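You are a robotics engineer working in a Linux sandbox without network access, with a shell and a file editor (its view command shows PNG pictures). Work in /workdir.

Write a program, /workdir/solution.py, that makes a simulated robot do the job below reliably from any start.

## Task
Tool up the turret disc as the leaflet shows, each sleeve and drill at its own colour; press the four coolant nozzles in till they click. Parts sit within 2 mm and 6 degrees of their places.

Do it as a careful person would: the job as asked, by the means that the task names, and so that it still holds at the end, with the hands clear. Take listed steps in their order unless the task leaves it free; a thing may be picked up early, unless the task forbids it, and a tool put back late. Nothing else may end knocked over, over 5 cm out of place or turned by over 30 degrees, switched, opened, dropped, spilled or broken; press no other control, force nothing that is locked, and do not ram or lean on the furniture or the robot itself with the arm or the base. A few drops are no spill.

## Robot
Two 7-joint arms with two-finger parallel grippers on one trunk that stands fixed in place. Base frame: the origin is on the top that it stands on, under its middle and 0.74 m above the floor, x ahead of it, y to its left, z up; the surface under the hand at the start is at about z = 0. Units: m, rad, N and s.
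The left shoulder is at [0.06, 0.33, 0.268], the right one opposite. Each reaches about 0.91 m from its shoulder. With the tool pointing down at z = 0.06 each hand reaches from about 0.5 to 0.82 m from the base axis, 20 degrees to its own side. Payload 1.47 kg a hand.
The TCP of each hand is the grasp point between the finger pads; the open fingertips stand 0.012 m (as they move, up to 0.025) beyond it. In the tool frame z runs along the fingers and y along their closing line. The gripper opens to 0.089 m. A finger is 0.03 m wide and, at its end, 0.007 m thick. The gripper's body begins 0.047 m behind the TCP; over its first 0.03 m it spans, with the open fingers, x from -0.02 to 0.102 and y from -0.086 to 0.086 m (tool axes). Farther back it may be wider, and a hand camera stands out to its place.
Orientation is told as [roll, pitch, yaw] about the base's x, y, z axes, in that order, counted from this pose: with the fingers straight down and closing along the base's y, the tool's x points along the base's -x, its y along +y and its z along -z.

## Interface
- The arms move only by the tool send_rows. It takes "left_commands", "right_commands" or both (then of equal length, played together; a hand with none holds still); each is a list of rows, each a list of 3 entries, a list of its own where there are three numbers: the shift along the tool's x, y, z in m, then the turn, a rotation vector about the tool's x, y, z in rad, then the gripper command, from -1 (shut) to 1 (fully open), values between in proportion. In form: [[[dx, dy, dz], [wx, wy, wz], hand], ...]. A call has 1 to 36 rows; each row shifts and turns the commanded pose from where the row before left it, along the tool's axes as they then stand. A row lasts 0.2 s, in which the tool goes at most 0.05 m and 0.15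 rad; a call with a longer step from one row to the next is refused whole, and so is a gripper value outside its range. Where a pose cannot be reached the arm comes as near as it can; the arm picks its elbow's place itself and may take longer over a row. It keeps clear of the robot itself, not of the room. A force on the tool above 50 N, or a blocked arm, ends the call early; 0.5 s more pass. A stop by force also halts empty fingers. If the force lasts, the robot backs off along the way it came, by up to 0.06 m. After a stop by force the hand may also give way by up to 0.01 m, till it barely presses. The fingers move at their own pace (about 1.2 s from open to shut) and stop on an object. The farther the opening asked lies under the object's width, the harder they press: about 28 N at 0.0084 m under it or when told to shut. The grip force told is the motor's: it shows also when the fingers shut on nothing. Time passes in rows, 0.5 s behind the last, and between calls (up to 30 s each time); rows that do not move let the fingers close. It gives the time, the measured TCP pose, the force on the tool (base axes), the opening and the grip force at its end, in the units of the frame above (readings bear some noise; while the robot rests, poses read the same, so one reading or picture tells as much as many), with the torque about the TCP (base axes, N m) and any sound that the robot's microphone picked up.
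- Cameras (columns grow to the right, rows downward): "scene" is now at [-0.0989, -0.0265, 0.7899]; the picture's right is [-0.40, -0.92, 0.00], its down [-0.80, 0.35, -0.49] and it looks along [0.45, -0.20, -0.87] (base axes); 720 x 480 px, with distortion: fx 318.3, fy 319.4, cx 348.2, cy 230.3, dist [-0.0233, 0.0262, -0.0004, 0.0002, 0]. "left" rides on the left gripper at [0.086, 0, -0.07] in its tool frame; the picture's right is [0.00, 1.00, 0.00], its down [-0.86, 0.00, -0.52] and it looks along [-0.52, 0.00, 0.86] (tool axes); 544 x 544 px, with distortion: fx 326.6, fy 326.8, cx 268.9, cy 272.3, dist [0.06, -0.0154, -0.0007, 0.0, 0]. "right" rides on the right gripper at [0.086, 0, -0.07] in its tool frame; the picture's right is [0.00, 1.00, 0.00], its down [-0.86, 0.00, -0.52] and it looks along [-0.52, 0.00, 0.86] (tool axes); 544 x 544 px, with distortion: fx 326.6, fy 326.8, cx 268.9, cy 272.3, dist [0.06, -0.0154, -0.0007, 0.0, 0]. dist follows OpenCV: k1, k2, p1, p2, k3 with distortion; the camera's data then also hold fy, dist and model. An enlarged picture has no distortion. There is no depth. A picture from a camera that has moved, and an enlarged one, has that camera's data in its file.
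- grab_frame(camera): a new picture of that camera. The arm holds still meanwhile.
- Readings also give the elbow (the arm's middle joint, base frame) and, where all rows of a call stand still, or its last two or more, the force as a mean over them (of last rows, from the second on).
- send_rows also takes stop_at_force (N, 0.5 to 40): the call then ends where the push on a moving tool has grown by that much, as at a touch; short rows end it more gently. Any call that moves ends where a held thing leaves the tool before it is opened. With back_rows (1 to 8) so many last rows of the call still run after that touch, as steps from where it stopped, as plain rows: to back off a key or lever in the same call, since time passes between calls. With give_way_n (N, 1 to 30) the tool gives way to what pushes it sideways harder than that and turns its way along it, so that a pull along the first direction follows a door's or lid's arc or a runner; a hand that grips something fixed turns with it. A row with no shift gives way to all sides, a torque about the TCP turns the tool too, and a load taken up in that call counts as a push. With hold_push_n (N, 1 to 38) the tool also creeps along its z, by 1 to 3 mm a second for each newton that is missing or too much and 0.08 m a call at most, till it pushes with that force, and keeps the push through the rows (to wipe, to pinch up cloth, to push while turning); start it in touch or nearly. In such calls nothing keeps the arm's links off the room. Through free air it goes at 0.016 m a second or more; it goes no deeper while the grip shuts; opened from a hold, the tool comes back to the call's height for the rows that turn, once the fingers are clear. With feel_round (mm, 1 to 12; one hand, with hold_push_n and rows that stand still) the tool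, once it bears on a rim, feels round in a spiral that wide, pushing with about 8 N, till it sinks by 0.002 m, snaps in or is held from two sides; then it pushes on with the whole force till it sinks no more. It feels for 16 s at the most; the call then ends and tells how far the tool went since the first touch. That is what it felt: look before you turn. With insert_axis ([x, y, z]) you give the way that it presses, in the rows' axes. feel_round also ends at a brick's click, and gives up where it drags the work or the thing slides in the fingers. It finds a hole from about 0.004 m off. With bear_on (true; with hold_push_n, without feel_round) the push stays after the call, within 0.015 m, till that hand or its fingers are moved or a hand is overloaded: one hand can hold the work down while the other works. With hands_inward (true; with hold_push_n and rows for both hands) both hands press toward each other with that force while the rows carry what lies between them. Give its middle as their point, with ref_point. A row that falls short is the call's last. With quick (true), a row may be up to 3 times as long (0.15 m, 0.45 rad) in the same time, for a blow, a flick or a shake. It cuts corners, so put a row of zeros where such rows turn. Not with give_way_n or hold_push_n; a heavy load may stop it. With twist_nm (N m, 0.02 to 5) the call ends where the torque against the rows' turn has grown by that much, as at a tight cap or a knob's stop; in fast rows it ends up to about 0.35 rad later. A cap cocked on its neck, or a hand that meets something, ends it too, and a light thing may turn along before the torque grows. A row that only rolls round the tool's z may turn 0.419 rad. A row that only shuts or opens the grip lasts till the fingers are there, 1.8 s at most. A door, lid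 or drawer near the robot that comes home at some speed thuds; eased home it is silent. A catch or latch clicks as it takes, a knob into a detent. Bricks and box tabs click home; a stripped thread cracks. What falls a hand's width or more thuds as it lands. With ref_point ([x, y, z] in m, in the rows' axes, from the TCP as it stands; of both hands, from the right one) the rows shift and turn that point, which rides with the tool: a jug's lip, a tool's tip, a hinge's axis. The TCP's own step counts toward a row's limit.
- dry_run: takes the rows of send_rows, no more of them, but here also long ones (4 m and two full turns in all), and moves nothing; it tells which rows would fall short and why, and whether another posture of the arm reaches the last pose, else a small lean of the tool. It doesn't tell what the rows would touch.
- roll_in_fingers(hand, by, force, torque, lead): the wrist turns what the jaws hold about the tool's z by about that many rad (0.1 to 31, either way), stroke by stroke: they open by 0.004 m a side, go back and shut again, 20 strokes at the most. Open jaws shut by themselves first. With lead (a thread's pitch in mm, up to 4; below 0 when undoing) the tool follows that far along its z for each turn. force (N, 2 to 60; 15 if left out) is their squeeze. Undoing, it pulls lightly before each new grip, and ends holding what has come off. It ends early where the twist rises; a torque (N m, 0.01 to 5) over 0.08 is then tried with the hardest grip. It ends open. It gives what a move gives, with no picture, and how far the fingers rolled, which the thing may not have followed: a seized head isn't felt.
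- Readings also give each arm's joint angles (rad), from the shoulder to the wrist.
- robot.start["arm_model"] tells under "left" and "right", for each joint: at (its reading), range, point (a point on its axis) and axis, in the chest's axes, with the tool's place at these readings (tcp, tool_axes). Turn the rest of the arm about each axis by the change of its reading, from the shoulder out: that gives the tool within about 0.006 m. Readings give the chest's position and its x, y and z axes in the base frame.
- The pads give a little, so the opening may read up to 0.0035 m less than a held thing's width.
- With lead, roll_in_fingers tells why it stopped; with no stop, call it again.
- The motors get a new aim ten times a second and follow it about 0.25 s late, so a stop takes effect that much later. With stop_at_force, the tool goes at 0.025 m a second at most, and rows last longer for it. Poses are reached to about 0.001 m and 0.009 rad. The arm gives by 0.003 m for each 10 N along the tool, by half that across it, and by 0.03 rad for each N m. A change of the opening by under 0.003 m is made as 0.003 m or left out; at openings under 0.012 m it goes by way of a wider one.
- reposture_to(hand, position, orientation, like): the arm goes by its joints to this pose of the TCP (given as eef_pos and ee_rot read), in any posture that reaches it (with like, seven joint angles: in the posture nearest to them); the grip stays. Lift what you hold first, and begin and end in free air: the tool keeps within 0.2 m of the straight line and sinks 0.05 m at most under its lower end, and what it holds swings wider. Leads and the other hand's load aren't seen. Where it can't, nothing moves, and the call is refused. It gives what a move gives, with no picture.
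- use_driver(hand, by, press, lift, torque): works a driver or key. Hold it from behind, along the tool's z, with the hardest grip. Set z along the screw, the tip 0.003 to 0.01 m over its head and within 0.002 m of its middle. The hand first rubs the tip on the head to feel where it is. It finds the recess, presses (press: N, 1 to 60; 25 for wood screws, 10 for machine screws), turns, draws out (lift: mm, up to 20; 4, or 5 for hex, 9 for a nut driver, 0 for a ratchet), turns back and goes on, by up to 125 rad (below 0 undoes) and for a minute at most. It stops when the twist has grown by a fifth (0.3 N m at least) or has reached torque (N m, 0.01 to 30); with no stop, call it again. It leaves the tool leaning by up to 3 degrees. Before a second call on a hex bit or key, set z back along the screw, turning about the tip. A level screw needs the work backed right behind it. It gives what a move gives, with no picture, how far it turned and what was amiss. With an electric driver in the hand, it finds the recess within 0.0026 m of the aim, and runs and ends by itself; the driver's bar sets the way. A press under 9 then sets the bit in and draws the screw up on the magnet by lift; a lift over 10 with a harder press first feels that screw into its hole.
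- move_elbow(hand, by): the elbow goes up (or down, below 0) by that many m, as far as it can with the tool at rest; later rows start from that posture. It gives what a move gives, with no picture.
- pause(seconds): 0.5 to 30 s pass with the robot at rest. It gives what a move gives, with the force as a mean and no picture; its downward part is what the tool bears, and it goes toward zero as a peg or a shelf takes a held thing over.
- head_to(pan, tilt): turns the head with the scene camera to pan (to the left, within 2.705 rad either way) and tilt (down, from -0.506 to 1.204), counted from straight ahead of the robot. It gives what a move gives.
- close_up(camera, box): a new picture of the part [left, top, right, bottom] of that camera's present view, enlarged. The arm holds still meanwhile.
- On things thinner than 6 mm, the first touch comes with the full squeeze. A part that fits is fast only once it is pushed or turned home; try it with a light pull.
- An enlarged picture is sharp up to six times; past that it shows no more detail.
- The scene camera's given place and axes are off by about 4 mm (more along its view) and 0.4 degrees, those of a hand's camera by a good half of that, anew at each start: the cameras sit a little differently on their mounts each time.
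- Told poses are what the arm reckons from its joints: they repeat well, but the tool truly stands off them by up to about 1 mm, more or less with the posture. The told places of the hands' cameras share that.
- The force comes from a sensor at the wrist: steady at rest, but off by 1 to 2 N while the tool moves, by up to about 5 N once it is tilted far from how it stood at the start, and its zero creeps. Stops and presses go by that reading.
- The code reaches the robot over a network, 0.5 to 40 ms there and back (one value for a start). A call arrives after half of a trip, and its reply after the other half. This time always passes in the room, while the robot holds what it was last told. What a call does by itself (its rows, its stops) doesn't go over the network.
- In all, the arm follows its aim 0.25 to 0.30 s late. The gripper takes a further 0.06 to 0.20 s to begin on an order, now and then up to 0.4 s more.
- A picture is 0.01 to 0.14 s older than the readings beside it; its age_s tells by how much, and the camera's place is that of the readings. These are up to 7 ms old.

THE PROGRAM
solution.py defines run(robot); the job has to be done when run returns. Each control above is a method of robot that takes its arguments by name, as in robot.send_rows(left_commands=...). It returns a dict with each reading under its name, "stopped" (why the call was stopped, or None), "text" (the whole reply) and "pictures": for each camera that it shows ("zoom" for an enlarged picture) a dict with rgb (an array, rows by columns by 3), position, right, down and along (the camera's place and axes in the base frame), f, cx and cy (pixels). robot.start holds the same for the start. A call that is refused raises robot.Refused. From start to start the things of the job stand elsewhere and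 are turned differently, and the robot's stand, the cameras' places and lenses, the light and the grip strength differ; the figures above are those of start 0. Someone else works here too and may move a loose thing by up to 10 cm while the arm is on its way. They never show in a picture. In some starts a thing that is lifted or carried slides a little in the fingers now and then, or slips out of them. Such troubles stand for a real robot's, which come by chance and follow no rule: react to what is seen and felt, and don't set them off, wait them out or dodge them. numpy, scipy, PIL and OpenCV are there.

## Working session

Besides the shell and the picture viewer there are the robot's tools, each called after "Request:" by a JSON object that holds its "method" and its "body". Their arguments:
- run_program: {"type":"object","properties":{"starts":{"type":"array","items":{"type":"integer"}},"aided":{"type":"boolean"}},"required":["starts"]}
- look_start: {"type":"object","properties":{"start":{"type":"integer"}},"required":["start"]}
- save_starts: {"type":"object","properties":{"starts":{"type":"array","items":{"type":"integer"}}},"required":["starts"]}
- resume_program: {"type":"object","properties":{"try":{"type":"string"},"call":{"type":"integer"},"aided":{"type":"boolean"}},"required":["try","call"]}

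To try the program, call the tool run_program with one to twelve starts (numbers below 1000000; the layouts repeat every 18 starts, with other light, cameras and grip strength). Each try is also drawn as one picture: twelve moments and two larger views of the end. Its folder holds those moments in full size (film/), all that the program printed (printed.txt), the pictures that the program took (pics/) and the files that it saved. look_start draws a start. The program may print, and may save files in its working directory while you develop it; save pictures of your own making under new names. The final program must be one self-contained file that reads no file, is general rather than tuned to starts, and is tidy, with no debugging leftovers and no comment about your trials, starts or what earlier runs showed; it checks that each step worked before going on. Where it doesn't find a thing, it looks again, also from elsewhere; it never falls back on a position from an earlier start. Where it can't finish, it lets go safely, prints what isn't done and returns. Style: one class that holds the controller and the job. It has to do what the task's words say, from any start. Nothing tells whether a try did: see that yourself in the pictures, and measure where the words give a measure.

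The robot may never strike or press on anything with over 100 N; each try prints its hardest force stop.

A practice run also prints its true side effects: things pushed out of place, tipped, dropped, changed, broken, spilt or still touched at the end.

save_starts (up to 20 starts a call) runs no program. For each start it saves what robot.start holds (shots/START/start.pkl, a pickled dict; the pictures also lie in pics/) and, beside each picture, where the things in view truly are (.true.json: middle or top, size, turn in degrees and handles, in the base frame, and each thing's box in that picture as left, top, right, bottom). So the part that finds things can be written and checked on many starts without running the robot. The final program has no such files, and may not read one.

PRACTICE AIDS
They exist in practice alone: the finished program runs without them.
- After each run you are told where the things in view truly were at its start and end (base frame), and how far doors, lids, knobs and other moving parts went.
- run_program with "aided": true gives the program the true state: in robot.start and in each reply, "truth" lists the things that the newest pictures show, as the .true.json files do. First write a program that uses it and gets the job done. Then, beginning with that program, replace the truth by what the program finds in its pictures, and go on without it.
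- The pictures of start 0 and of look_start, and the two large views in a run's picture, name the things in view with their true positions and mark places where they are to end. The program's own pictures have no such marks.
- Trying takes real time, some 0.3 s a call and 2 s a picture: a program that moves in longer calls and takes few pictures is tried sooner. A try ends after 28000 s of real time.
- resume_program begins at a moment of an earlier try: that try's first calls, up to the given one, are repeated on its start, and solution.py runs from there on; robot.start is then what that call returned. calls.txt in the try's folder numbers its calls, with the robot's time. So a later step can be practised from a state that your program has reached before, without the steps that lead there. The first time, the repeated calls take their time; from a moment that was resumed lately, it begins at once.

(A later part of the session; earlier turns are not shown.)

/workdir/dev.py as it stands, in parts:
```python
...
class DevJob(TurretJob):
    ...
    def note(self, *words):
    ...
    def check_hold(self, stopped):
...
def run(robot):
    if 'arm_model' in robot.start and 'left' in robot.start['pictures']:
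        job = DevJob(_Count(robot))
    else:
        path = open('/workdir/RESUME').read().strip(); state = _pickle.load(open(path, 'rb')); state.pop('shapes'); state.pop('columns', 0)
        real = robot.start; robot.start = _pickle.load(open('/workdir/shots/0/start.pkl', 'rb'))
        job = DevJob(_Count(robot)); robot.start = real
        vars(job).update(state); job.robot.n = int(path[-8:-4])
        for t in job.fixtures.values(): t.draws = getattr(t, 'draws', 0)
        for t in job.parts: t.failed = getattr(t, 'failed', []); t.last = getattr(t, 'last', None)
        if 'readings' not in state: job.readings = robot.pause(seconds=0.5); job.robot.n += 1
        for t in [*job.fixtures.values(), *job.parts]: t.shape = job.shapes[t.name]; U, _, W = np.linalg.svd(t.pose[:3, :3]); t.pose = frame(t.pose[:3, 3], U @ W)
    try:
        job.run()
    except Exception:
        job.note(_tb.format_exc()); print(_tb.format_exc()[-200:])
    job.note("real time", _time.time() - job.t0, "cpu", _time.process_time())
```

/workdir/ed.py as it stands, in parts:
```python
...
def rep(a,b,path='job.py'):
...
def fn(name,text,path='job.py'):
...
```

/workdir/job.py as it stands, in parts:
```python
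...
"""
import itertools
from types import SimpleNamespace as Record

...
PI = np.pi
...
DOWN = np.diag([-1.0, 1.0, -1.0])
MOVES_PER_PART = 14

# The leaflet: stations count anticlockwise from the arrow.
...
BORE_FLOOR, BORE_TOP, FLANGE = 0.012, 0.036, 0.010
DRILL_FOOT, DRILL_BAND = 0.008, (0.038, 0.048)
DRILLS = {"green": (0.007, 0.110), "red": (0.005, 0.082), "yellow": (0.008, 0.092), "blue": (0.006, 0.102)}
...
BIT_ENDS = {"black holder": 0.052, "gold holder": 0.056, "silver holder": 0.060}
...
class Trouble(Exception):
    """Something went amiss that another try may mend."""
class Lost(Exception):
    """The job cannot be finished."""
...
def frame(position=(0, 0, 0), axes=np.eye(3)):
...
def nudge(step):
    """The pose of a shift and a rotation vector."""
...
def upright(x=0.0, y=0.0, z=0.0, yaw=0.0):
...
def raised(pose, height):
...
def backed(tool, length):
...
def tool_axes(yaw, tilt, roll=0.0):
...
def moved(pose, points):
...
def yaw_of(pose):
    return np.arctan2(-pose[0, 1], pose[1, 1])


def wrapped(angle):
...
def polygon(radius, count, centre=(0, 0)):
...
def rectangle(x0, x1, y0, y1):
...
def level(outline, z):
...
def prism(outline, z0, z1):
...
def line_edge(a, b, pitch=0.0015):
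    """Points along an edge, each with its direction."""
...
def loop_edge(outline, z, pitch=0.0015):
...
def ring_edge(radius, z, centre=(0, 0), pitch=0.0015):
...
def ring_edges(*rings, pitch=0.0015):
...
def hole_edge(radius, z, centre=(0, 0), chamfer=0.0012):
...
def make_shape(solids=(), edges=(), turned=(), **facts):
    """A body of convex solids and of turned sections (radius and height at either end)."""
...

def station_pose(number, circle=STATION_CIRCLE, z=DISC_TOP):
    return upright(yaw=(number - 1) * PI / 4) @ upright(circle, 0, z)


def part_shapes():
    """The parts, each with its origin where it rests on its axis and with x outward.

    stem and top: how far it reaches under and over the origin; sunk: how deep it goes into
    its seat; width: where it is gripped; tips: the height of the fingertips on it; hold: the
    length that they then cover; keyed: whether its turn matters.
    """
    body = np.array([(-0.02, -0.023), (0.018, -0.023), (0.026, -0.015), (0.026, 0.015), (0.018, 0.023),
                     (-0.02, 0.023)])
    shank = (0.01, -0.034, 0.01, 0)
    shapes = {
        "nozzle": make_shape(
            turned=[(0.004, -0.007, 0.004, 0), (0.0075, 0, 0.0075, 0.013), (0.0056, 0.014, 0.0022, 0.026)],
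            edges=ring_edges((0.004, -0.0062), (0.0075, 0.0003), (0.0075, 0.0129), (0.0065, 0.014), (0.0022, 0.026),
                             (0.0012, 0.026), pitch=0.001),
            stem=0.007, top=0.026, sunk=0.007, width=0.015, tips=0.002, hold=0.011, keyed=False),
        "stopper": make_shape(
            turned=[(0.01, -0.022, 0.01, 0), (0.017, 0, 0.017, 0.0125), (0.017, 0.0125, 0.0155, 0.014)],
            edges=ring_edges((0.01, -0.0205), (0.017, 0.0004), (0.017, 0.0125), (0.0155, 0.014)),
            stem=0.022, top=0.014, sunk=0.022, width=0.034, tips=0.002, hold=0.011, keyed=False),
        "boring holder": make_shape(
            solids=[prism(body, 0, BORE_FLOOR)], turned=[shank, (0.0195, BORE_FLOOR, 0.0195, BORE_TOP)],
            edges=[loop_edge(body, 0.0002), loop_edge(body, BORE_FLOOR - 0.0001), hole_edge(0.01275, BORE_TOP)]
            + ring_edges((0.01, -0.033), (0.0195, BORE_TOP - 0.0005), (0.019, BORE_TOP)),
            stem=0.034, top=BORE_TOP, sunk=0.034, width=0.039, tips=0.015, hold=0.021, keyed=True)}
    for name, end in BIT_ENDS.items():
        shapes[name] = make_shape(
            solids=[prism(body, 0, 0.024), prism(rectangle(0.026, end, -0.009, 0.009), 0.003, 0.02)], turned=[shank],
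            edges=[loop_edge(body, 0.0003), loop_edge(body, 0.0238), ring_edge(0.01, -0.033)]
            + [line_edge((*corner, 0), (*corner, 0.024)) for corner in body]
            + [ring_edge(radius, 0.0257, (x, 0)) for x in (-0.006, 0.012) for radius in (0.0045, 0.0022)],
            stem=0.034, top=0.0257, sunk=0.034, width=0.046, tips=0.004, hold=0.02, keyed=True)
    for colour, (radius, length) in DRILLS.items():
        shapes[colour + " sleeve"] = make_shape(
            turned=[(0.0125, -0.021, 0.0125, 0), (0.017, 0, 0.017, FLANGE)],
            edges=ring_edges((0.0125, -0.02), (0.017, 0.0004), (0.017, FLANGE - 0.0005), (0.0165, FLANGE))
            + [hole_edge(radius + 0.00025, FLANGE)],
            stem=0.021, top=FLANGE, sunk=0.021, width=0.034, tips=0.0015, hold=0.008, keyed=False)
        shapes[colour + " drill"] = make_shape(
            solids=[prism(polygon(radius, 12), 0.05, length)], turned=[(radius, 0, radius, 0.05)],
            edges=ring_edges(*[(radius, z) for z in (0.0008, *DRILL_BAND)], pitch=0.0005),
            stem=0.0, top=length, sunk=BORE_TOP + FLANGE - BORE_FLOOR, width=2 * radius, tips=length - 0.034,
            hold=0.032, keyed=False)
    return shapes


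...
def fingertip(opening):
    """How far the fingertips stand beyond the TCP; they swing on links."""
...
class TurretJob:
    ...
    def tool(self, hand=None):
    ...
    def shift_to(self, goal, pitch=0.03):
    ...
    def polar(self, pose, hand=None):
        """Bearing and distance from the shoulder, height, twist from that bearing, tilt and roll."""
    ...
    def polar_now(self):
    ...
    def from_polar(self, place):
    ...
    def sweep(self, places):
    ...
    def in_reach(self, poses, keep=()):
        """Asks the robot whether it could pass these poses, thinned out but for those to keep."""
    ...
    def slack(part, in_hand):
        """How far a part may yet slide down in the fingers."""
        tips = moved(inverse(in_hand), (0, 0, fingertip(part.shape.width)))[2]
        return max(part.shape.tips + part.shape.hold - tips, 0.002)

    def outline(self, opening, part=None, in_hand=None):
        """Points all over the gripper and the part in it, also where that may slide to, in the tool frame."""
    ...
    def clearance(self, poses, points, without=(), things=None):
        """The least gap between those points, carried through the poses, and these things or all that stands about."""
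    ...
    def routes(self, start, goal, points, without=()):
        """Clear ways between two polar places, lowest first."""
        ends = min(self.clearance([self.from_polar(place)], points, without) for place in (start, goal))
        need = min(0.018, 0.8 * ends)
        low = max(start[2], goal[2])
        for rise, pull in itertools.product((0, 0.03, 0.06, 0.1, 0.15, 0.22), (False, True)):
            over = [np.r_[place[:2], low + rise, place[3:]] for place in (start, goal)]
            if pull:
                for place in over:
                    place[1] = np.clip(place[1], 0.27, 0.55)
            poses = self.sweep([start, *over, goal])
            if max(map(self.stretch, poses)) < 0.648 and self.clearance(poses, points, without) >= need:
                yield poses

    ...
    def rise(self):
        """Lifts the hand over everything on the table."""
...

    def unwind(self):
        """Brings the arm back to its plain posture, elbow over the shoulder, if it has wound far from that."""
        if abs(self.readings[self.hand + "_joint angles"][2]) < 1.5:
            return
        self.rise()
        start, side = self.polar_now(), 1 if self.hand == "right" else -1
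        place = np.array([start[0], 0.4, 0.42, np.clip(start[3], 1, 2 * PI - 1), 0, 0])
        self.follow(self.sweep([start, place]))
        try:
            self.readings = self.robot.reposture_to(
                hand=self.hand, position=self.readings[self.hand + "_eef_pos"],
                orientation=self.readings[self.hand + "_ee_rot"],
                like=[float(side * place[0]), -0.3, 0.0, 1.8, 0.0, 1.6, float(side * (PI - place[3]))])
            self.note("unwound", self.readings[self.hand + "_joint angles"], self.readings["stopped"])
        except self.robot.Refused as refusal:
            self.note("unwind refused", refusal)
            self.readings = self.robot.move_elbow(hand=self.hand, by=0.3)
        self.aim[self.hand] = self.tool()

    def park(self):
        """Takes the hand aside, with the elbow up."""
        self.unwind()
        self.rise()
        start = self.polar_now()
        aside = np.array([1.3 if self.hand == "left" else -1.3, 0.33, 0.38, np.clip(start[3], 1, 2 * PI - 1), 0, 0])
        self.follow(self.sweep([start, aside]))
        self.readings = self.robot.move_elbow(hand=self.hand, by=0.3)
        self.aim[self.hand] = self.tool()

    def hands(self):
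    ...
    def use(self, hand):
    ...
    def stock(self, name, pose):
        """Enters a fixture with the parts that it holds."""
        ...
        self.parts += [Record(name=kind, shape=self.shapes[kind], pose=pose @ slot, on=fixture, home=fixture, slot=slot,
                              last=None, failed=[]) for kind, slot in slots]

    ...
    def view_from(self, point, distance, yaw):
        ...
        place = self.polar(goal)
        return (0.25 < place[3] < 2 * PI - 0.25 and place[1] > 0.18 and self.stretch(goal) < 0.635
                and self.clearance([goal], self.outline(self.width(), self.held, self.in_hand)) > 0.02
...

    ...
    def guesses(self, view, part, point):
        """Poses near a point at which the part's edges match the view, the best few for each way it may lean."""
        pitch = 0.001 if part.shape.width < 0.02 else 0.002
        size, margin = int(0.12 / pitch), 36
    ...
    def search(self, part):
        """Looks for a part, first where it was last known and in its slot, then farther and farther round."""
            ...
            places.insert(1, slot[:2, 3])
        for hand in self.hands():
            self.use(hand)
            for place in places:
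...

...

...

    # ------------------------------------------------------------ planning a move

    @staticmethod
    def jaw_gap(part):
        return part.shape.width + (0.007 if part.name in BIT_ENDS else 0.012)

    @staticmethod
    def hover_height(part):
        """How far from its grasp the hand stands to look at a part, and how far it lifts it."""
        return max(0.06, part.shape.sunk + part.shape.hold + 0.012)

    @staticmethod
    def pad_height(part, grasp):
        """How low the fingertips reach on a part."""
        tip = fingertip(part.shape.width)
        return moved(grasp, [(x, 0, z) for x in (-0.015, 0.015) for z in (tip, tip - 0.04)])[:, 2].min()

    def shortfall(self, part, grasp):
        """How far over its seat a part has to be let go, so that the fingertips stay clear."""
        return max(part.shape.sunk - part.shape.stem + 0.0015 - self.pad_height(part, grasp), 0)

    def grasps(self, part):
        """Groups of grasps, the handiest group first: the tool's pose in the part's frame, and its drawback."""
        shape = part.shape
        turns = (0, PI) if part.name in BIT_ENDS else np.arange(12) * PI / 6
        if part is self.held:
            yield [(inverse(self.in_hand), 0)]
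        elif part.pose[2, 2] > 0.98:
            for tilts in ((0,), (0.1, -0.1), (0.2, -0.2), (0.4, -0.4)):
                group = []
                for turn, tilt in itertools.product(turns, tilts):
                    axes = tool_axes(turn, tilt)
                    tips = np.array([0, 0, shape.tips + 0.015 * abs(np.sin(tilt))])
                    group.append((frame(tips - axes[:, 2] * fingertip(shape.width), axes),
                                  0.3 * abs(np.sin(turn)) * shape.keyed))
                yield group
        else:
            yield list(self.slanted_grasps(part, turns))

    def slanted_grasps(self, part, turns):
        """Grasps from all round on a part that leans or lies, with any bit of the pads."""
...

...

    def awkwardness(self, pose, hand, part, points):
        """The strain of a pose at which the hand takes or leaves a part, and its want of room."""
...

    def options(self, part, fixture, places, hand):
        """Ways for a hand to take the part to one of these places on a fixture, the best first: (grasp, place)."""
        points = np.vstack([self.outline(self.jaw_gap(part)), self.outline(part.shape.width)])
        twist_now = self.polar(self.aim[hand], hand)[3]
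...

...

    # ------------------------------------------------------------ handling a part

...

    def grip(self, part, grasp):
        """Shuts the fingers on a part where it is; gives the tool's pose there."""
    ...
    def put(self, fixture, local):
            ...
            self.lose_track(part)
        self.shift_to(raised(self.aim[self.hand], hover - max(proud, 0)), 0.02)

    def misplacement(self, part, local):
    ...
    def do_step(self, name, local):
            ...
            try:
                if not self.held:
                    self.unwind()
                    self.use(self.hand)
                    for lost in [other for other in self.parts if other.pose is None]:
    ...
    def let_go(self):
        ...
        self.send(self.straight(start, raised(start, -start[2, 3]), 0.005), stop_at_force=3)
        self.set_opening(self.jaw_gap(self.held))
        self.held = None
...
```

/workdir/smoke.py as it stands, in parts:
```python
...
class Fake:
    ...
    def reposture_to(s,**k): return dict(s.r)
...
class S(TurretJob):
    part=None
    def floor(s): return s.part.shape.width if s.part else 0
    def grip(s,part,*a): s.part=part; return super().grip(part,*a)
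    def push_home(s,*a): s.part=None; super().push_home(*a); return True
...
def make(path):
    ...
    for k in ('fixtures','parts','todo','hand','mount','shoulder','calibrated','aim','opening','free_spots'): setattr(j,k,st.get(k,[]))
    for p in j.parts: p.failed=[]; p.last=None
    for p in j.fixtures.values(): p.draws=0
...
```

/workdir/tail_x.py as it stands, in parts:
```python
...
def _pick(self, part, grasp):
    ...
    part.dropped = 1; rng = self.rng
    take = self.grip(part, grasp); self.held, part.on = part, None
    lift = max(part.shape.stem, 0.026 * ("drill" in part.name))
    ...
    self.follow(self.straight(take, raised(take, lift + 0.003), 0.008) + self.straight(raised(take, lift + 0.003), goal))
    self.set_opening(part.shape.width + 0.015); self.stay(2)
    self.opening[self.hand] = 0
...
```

```bash
cd /workdir && python3 - <<'E'
from ed import *
import re
rep("import itertools\n","import contextlib\nimport heapq\nimport itertools\n")
rep("MOVES_PER_PART = 14\n","TURNS = np.arange(12) * PI / 6\nMOVES_PER_PART = 16\n")
rep("return np.arctan2(-pose[0, 1], pose[1, 1])","return np.arctan2(-pose[..., 0, 1], pose[..., 1, 1])")
rep('''def station_pose(''','''def make_grip(width, centres, turns=TURNS, beyond=(0, 0, 1, -1), stage=0, spare=0.012):
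    """A way to grip a part: at points on its middle line, with the jaws at these turns about its axis.

    The pads have to keep beyond a plane, and can bring the part no nearer to the disc than that stage.
    """
    return Record(width=width, gap=width + spare, centres=centres, turns=turns, beyond=np.array(beyond), stage=stage)


def stem_grip(width, stem):
    return make_grip(width, [(0, 0, -0.5 * stem), (0, 0, -0.75 * stem)], beyond=(0, 0, -1, 0.0015), stage=2)


def station_pose(''')
fn('part_shapes','''
def part_shapes():
    """The parts, each with its origin where it rests on its axis and with x outward.

    stem and top: how far it reaches under and over the origin; sunk: how deep it goes into
    its seat; tips: the height of the fingertips on it; hold: the length that they then cover;
    keyed: whether its turn matters.  The first of its grips is the one to mount it with.
    """
    body = np.array([(-0.02, -0.023), (0.018, -0.023), (0.026, -0.015), (0.026, 0.015), (0.018, 0.023),
                     (-0.02, 0.023)])
    shank, shank_end = (0.01, -0.034, 0.01, 0), ring_edges((0.01, -0.0327), (0.0086, -0.034), pitch=0.001)
    shapes = {
        "nozzle": make_shape(
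            turned=[(0.004, -0.007, 0.004, 0), (0.0075, 0, 0.0075, 0.013), (0.0056, 0.014, 0.0022, 0.026)],
            edges=ring_edges((0.004, -0.0062), (0.0075, 0.0003), (0.0075, 0.0129), (0.0065, 0.014), (0.0022, 0.026),
                             (0.0012, 0.026), pitch=0.001),
            stem=0.007, top=0.026, sunk=0.007, tips=0.002, hold=0.011, keyed=False,
            grips=[make_grip(0.015, [(0, 0, 0.0075), (0, 0, 0.01)])]),
        "stopper": make_shape(
            turned=[(0.01, -0.022, 0.01, 0), (0.017, 0, 0.017, 0.0125), (0.017, 0.0125, 0.0155, 0.014)],
            edges=ring_edges((0.01, -0.0205), (0.0086, -0.022), (0.017, 0.0004), (0.017, 0.0125), (0.0155, 0.014)),
            stem=0.022, top=0.014, sunk=0.022, tips=0.002, hold=0.011, keyed=False,
            grips=[make_grip(0.034, [(0, 0, 0.0075)]), stem_grip(0.02, 0.022)]),
        "boring holder": make_shape(
            solids=[prism(body, 0, BORE_FLOOR)], turned=[shank, (0.0195, BORE_FLOOR, 0.0195, BORE_TOP)],
            edges=[loop_edge(body, 0.0002), loop_edge(body, BORE_FLOOR - 0.0001), hole_edge(0.01275, BORE_TOP)]
            + shank_end + ring_edges((0.0195, BORE_TOP - 0.0005), (0.019, BORE_TOP)),
            stem=0.034, top=BORE_TOP, sunk=0.034, tips=0.015, hold=0.021, keyed=True,
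            grips=[make_grip(0.039, [(0, 0, 0.0255), (0, 0, 0.03)], beyond=(0, 0, 1, BORE_FLOOR + 0.0015)),
                   make_grip(0.046, [(0, 0, 0.006)], (0, PI), stage=1), stem_grip(0.02, 0.034)])}
    for name, end in BIT_ENDS.items():
        shapes[name] = make_shape(
            solids=[prism(body, 0, 0.024), prism(rectangle(0.026, end, -0.008, 0.008), 0.003, 0.02)], turned=[shank],
            edges=[loop_edge(body, 0.0003), loop_edge(body, 0.0238), *shank_end]
            + [line_edge((*corner, 0), (*corner, 0.024)) for corner in body]
            + [ring_edge(radius, 0.0257, (x, 0)) for x in (-0.006, 0.012) for radius in (0.0045, 0.0022)],
            stem=0.034, top=0.0257, sunk=0.034, tips=0.004, hold=0.02, keyed=True,
            grips=[make_grip(0.046, [(0, 0, 0.014)], (0, PI), spare=0.007), stem_grip(0.02, 0.034),
                   make_grip(0.016, [(0.036, 0, 0.0115)], (0, PI), (1, 0, 0, 0.0275), stage=1)])
    for colour, (radius, length) in DRILLS.items():
        shapes[colour + " sleeve"] = make_shape(
            turned=[(0.0125, -0.021, 0.0125, 0), (0.017, 0, 0.017, FLANGE)],
            edges=ring_edges((0.0125, -0.02), (0.017, 0.0004), (0.017, FLANGE - 0.0005), (0.0165, FLANGE),
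                             (radius + 0.00025, -0.021)) + [hole_edge(radius + 0.00025, FLANGE)],
            stem=0.021, top=FLANGE, sunk=0.021, tips=0.0015, hold=0.008, keyed=False,
            grips=[make_grip(0.034, [(0, 0, 0.0055)]), stem_grip(0.025, 0.021)])
        shapes[colour + " drill"] = make_shape(
            solids=[prism(polygon(radius, 12), 0.05, length)], turned=[(radius, 0, radius, 0.05)],
            edges=ring_edges(*[(radius, z) for z in (0.0008, *DRILL_BAND)], pitch=0.0005),
            stem=0.0, top=length, sunk=BORE_TOP + FLANGE - BORE_FLOOR, tips=length - 0.034, hold=0.032, keyed=False,
            grips=[make_grip(2 * radius, [(0, 0, z) for z in np.linspace(length - 0.018, 0.012, 4)])])
    return shapes
''')
fn('stretch','''
    def posture(self, poses, hand=None):
        """About how far the wrist is from the shoulder, and how far the tool is bent down from the forearm."""
        poses = np.asarray(poses)
        along = poses[..., :3, 2]
        arm = poses[..., :3, 3] - 0.247 * along - self.shoulder[hand or self.hand]
        ahead, out = (arm * along).sum(-1), np.hypot(arm[..., 0], arm[..., 1])
        stretch = np.hypot(ahead, np.linalg.norm(arm - ahead[..., None] * along, axis=-1) - 0.076)
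        pitch = np.arctan2(-along[..., 2], (arm * along)[..., :2].sum(-1) / out)
        forearm = (np.arccos(np.clip((stretch ** 2 + 0.0347) / (0.7024 * stretch), -1, 1)) + 0.2225
                   - np.arctan2(arm[..., 2] - 0.076 * np.cos(pitch), out - 0.076 * np.sin(pitch)))
        return stretch, pitch - forearm
''')
rep("fingertip(part.shape.width)))[2]\n        return max(part.shape.tips","fingertip(part.grip.width)))[2]\n        return max(part.shape.tips")
rep('''                    place[1] = np.clip(place[1], 0.27, 0.55)
            poses = self.sweep([start, *over, goal])
            if max(map(self.stretch, poses)) < 0.648 and self.clearance(poses, points, without) >= need:
''','''                    place[1], place[4:] = np.clip(place[1], 0.27, 0.55), 0
            poses = self.sweep([start, *over, goal])
            stretch, bend = self.posture(poses)
            if (stretch.max() < 0.648 and bend.min() >= min(0.2, bend[0], bend[-1])
                    and self.clearance(poses, points, without) >= need):
''')
rep("self.stretch(goal) < 0.635","self.posture(goal)[0] < 0.635")
rep("pitch = 0.001 if part.shape.width < 0.02 else 0.002","pitch = 0.001 if part.shape.grips[0].width < 0.02 else 0.002")
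fn('unwind','''
    def unwind(self):
        """Brings the arm back to its plain posture, elbow over the shoulder, if it has wound far from that."""
        joints = self.readings[self.hand + "_joint angles"]
        if max(abs(joints[2]), abs(joints[4])) < 1.5 and joints[5] > 0.1:
            return
        with contextlib.suppress(Trouble):
            self.rise()
        bearing, _, height, twist = self.polar(self.tool())[:4]
        side = 1 if self.hand == "right" else -1
        for twist in (np.clip(twist, 1, 2 * PI - 1), PI, PI / 2, 3 * PI / 2) if height > 0.3 else ():
            with contextlib.suppress(self.robot.Refused):
                self.readings = self.robot.reposture_to(
                    hand=self.hand, position=self.from_polar((bearing, 0.4, 0.42, 0, 0, 0))[:3, 3].tolist(),
                    orientation=[0.0, 0.0, float(wrapped(bearing + twist))],
                    like=[float(side * bearing), -0.2, 0.0, 1.7, 0.0, 1.6, float(side * (PI - twist))])
                self.note("unwound", joints, self.readings[self.hand + "_joint angles"], self.readings["stopped"])
                self.aim[self.hand] = self.tool()
                self.check_hold(self.readings["stopped"])
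                return
''')
s=open('job.py').read()
a=s.index("    # ------------------------------------------------------------ planning a move"); b=s.index("    # ------------------------------------------------------------ handling a part")
s=s[:a]+'''    # ------------------------------------------------------------ planning a move

    @staticmethod
    def hover_height(part):
        """How far from its grasp the hand stands to look at a part, and how far it lifts it."""
        return max(0.06, part.shape.sunk + part.shape.hold + 0.012)

    @staticmethod
    def pad_depth(part, grasps, direction):
        """How far the pads keep along a direction in the part's frame, at the least."""
        tip = fingertip(part.grip.width)
        corners = np.array([(x, 0, z, 1) for x in (-0.015, 0.015) for z in (tip, tip - 0.04)])
        return (np.asarray(direction) @ grasps[..., :3, :] @ corners.T).min(-1)

    def shortfall(self, part, grasps):
        """How far over its seat a part has to be let go, so that the fingertips stay clear."""
        return np.maximum(part.shape.sunk - part.shape.stem + 0.0015 - self.pad_depth(part, grasps, (0, 0, 1)), 0)

    def grasps(self, part, stage):
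        """Groups of grasps, the handiest group first: the tool's poses in the part's frame, and their drawbacks.

        The part's grip is set to that of each group in turn.
        """
        shape = part.shape
        if part is self.held:
            if part.grip.stage <= stage:
                yield inverse(self.in_hand)[None], np.zeros(1)
            return
        part.grip = shape.grips[0]
        for tilts in ((0,), (0.1, -0.1), (0.2, -0.2), (0.4, -0.4)) if part.pose[2, 2] > 0.98 else ():
            turn, tilt = np.array(list(itertools.product(part.grip.turns, tilts))).T
            grasps = np.array([frame((0, 0, shape.tips + 0.015 * abs(np.sin(b))), tool_axes(a, b))
                               for a, b in zip(turn, tilt)])
            yield backed(grasps, fingertip(part.grip.width)), 0.3 * np.abs(np.sin(turn)) * shape.keyed
        for part.grip in [grip for grip in shape.grips if grip.stage <= stage and stage > 0]:
            yield self.slanted_grasps(part)

    def slanted_grasps(self, part):
        """Grasps from all round on a part that leans or lies, with any bit of the pads."""
        grip, grasps, drawbacks = part.grip, [], []
        for turn, tilt in itertools.product(grip.turns, np.radians(np.arange(-180, 180, 12))):
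            axes = tool_axes(turn, tilt)
            closing, pointing = part.pose[2, :3] @ axes[:, 1:]
            if pointing < -0.3 and abs(closing) < (0.8 if part.shape.keyed else 0.3):
                for centre, across, deep in itertools.product(grip.centres, (0, 0.006, -0.006, 0.011, -0.011),
                                                              (0.004, 0.008, 0.014)):
                    grasps.append(frame(centre - axes @ (across, 0, fingertip(grip.width) - deep), axes))
                    drawbacks.append(0.005 / min(0.015 - abs(across), deep))
        grasps = np.reshape(grasps, (-1, 4, 4))
        depths = (inverse(grasps)[:, 2, :3] @ part.shape.corners.T).min(1) + inverse(grasps)[:, 2, 3]
        fits = (self.pad_depth(part, grasps, grip.beyond[:3]) >= grip.beyond[3]) & (depths > -0.04)
        return grasps[fits], np.array(drawbacks)[fits]

    def twist(self, poses, hand):
        x, y = np.moveaxis(poses[..., :2, 3] - self.shoulder[hand][:2], -1, 0)
        return (yaw_of(poses) - np.arctan2(y, x)) % (2 * PI)

    def strain(self, poses, hand):
        """How ill these poses suit the arm; infinite where they cannot be had."""
        stretches, bends = self.posture([poses, raised(poses, 0.07), backed(poses, 0.07)], hand)
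        most, least, bend, twist = stretches.max(0), stretches.min(0), bends.min(0), self.twist(poses, hand)
        distance, wrist = (np.linalg.norm(pose[..., :2, 3] - self.shoulder[hand][:2], axis=-1)
                           for pose in (poses, backed(poses, 0.2)))
        possible = ((most < 0.646) & (least > 0.136) & (wrist > 0.15) & (abs(twist - PI) < PI - 0.15) & (bend > 0.2)
                    & (poses[..., 2, 2] < -0.25))
        excesses = (60 * (most - 0.62), 60 * (0.16 - least), 30 * (0.2 - wrist), abs(twist - PI) - 2.4,
                    5 * (0.4 - bend), 15 * (0.24 - distance) * np.maximum(np.cos(twist), 0))
        return np.where(possible, np.maximum(excesses, 0).sum(0) + 3 * (1 + poses[..., 2, 2]) ** 2, np.inf)

    def crowding(self, pose, part, points):
        """The want of room at a pose where the hand takes or leaves a part, and on the way there."""
        room = self.clearance([pose], points, [part])
        if room < 0.001:
            return np.inf
        ways = [raised] if pose[2, 2] < -0.999 else [raised, backed]
        above = self.clearance([way(pose, length) for way in ways for length in (0.015, 0.045, 0.08)], points, [part])
        return np.inf if above < 0.001 else 0.002 / room + 0.003 / above

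    def takes(self, part, grasps, costs, hand, points):
        """For each direction of the tool, the best of these grasps that the hand can have: (cost, grasp)."""
        if part is self.held:
            return list(zip(costs, grasps))
        poses, best = part.pose @ grasps, {}
        costs = costs + self.strain(poses, hand)
        for failed in part.failed:
            costs[np.abs((poses - failed) * (1, 1, 1, 20)).max((1, 2)) < 0.08] = np.inf
        for index in np.argsort(costs):
            key = tuple(grasps[index, :3, :3].round(2).ravel())
            least = best.get(key, [np.inf])[0]
            if costs[index] < least and (cost := costs[index] + self.crowding(poses[index], part, points)) < least:
                best[key] = cost, grasps[index]
        return list(best.values())

    def ranked(self, part, takes, goal, hand, points):
        """Pairs of a grasp and a place of the goal, the best first."""
        pairs, queue, crowdings = [], [], {}
        for cost, grasp in takes:
            twist = self.twist(part.pose @ grasp, hand)
            places = raised(goal.places, self.shortfall(part, grasp) * (goal.stage == 1))
            puts = goal.on.pose @ places @ grasp
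            swings = abs(twist - self.twist(puts, hand)) + abs(twist - self.twist(self.aim[hand], hand))
            for total, place in zip(cost + self.strain(puts, hand) + 0.05 * swings, places):
                if total < np.inf:
                    queue.append((total, len(pairs), False))
                    pairs.append((grasp, place))
        heapq.heapify(queue)
        while queue:
            total, index, complete = heapq.heappop(queue)
            grasp, place = pairs[index]
            if complete:
                yield grasp, place
                continue
            put = raised(goal.on.pose @ place @ grasp, self.shortfall(part, grasp) * (goal.stage == 0))
            key = tuple((put.round(3) + 0.0).ravel())
            if key not in crowdings:
                crowdings[key] = self.crowding(put, part, points)
            if crowdings[key] < np.inf:
                heapq.heappush(queue, (total + crowdings[key], index, True))

    def options(self, part, goal, hand):
        """Ways for a hand to take the part to a goal, the best first: (grasp, place)."""
        for grasps, drawbacks in self.grasps(part, goal.stage) if len(goal.places) else ():
            points = np.vstack([self.outline(part.grip.gap), self.outline(part.grip.width)])
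            short = self.shortfall(part, grasps) * (goal.stage < 2)
            allowed = short <= (part.shape.sunk + 0.006 if goal.stage else 0.002)
            costs = drawbacks + 50 * short + 300 * np.maximum(short - 0.7 * part.shape.sunk, 0)
            takes = self.takes(part, grasps[allowed], costs[allowed], hand, points)
            yield from itertools.islice(self.ranked(part, takes, goal, hand, points), 10 if goal.stage < 2 else 60)

    def passable(self, part, grasp, seat):
        """Whether the working hand can go all the way with that grasp."""
        hover, put = self.hover_height(part), seat @ grasp
        poses, start = [], self.polar_now()
        if part is not self.held:
            take = part.pose @ grasp
            poses = next(self.routes(start, self.polar(backed(take, hover)), self.outline(part.grip.gap)), None)
            if not poses:
                return False
            poses, start = poses + [take, raised(take, hover)], self.polar(raised(take, hover))
        keep = range(max(len(poses) - 3, 0), len(poses))
        carried = self.outline(part.grip.width, part, inverse(grasp))
        back = next(self.routes(start, self.polar(raised(put, hover)), carried, [part]), None)
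        return bool(back) and self.in_reach(poses + back + [put], [*keep, len(poses) + len(back) - 1])

    def on_table(self, part, attitudes):
        """Poses of the part at the free spots, at all turns of these attitudes (tipped and spun)."""
        patch = level(polygon(0.06, 24), 0.015)
        spots = [spot for spot in self.free_spots if self.clearance([frame(spot)], patch, [part]) > 0.005]
        poses = [upright(*spot, turn) @ nudge([0, 0, 0, 0, tip, 0]) @ upright(0, 0, -part.shape.top / 2, spin)
                 for spot in spots[:4] for turn in TURNS for tip, spin in attitudes]
        return [raised(pose, -moved(pose, part.shape.corners)[:, 2].min()) for pose in poses]

    def goals(self, part, local):
        """The stages that a part may be taken to: the disc, its slot, lying ready to be stood up, or lying anyhow."""
        shape, turns = part.shape, [upright(yaw=turn) for turn in TURNS]
        body = shape.points[shape.points[:, 2] >= shape.sunk - shape.stem] + (0, 0, 0.004)
        spins = TURNS[:1] if part.name in BIT_ENDS else TURNS[::3] if shape.keyed else TURNS
        stages = [(self.fixtures["disc"], [local] if shape.keyed else [local @ turn for turn in turns]),
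                  (part.home, [part.slot @ turn for turn in turns
                               if self.clearance([part.home.pose @ part.slot @ turn], body, [part]) > 0.003]),
                  (self.table, self.on_table(part, [(-PI / 2, spin) for spin in spins])),
                  (self.table, self.on_table(part, [(-PI / 2, PI / 2), (-PI / 2, -PI / 2), (PI, 0)]))]
        return [Record(stage=stage, on=on, places=np.array(places)) for stage, (on, places) in enumerate(stages)]

    def leads_on(self, part, pose, goal):
        """Whether a hand could take the part from that pose to the goal."""
        before = part.pose, part.grip, self.held
        part.pose, self.held = pose, None
        found = any(next(self.options(part, goal, hand), None) for hand in self.hands())
        part.pose, part.grip, self.held = before
        return found

    def plan(self, part, local):
        """The next move of a part, as near to the disc as it can be got: (grasp, goal, place), or None."""
        goals, known = self.goals(part, local), {}
        if part is self.held:
            order = (1, 0, 2, 3)
        else:
            order = (0, 1) if part.on is part.home else range(0 if part.pose[2, 2] > 0.98 else 1, 4)
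        for goal, hand in itertools.product([goals[stage] for stage in order], self.hands()[:1 if self.held else 2]):
            for grasp, place in self.options(part, goal, hand):
                rest = goal.on.pose @ place
                if goal.stage == 1:
                    rest[2, 3] = (goal.on.pose @ part.slot)[2, 3]
                key = (goal.stage, *rest[:3, 0 if part.shape.keyed else 2:].round(3).ravel())
                if key not in known:
                    known[key] = goal.stage == 0 or self.leads_on(part, rest, goals[goal.stage - 1])
                if known[key]:
                    self.use(hand)
                    if self.passable(part, grasp, goal.on.pose @ place):
                        self.note("=====", part.name, hand, "to", goal.on.name, np.round(self.polar(part.pose @ grasp), 2),
                                  np.round(self.polar(goal.on.pose @ place @ grasp), 2), goal.stage, part.grip.width,
                                  round(float(self.shortfall(part, grasp)), 4))
                        return grasp, goal.on, place
        if part.failed:
            part.failed.clear()
            raise Trouble(f"every grasp of the {part.name} has been tried")
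        raise Lost(f"neither hand can move the {part.name}")

'''+s[b:]
s=s.replace("self.jaw_gap(part)","part.grip.gap").replace("self.jaw_gap(self.held)","self.held.grip.gap")
s=s.replace("part.shape.width","part.grip.width").replace("shape.width","part.grip.width")
s=s.replace("def grip(self","def take_hold(self").replace("self.grip(","self.take_hold(")
open('job.py','w').write(s)
rep("if self.awkwardness(raised(seat @ grasp, 0.003), self.hand, part, self.outline(part.grip.width)) == np.inf:",
    "put = raised(seat @ grasp, 0.003)\n        if self.strain(put, self.hand) + self.crowding(put, part, self.outline(part.grip.width)) == np.inf:")
rep('''        for hand in self.hands():
            for grasp, place in self.options(part, self.table, [shift @ part.pose], hand):''','''        goal = Record(stage=0, on=self.table, places=shift @ part.pose[None])
        for hand in self.hands():
            for grasp, place in self.options(part, goal, hand):''')
rep("last=None, failed=[])","last=None, grip=None, failed=[])")
rep('''        self.shift_to(raised(self.aim[self.hand], hover - max(proud, 0)), 0.02)
''','''        way = backed if fixture is self.table else raised
        self.shift_to(way(self.aim[self.hand], hover - max(proud, 0)), 0.02)
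''')
rep('''                if not self.held:
                    self.unwind()
''','''                self.unwind()
                if not self.held:
''')
rep("return s.part.shape.width if","return s.part.grip.width if",'smoke.py')
rep("def grip(s,part,*a): s.part=part; return super().grip(part,*a)","def take_hold(s,part,*a): s.part=part; return super().take_hold(part,*a)",'smoke.py')
rep("p.failed=[]; p.last=None","p.failed=[]; p.last=p.grip=None",'smoke.py')
rep("t.last = getattr(t, 'last', None)","t.last = getattr(t, 'last', None); t.grip = None",'dev.py')
rep("self.grip(part","self.take_hold(part",'tail_x.py'); rep("part.shape.width","part.grip.width",'tail_x.py')
E
./build && time python3 all18.py 0 && python3 - <<'E'
import re,numpy as np
from smoke import *
j=make(sorted(glob.glob('runs/028_start3/states/*'))[0])
for run in ('028_start3','029_start0','029_start5'):
  E=[]
  for l in open(f'runs/{run}/replies.txt'):
    m=re.search(r'send_rows right \{.*?\} \S+ (\[.*?\]) (\[.*?\]).* j (\[.*?\])',l)
    if m:
        p,r,q=map(eval,m.groups()); P=frame(p,Rotation.from_euler('xyz',r).as_matrix()@DOWN); E.append((j.posture(P,'right')[1],q[5],q[4]))
  E=np.array(E); print(run,np.percentile(E[:,0]-E[:,1],[0,5,50,95,100]).round(2), E[E[:,0].argmin()], abs(E[:,2]).max())
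E
```

```text
0
     draw aside boring holder gold carrier -0.00018068260992217672 [0.001 0.01 ] 0.009300388824777621
1
     draw aside boring holder orange carrier -0.0026333650822277233 [ 0.008 -0.006] 0.007274944813933759
2
     ===== boring holder right to disc [-0.13  0.14  0.08  0.72  0.4   0.  ] [0.15 0.36 0.11 1.68 0.4  0.  ] 0 0.039 0.0
3
4
5
6
7
8
     draw aside boring holder gold carrier 0.0012806607018808827 [-0.002  0.01 ] 0.008642300815705987
9
10
     draw aside boring holder gold carrier -0.0024021844989319877 [-0.001  0.01 ] 0.007379590429770329
11
12
13
14
15
16
17
028_start3 [-0.47 -0.15 -0.    0.    0.03] [0.52320805 0.524      0.028     ] 1.018
029_start0 [-0.67 -0.54  3.12  3.19  3.19] [-0.54064766  0.127      -2.733     ] 2.915
029_start5 [-0.66 -0.5  -0.02  0.    0.02] [-0.31648709 -0.286      -0.133     ] 1.642
real	1m47.388s
user	1m45.991s
sys	0m1.492s
```

```bash
cd /workdir; ls; wc -l job.py
```

```text
RESUME
__pycache__
all18.py
base.py
build
cal0.npy
d_look.py
dev.py
ed.py
finder.py
finder_b.py
geo.py
job.py
job_v1.py
job_v2.py
job_v3.py
job_v4.py
job_v5.py
job_v6.py
job_v7.py
lay.py
lg
m2.py
m3.py
m_disc.py
m_disc2.py
m_disc3.py
m_grip.py
m_noz.py
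m_parts.py
m_rings.py
m_sl.py
mont.py
pics
runs
shots
show.py
smoke.py
solution.py
st_held.py
start0
t_noz.py
t_opt.py
t_survey.py
tail_x.py
v
1714 job.py
```

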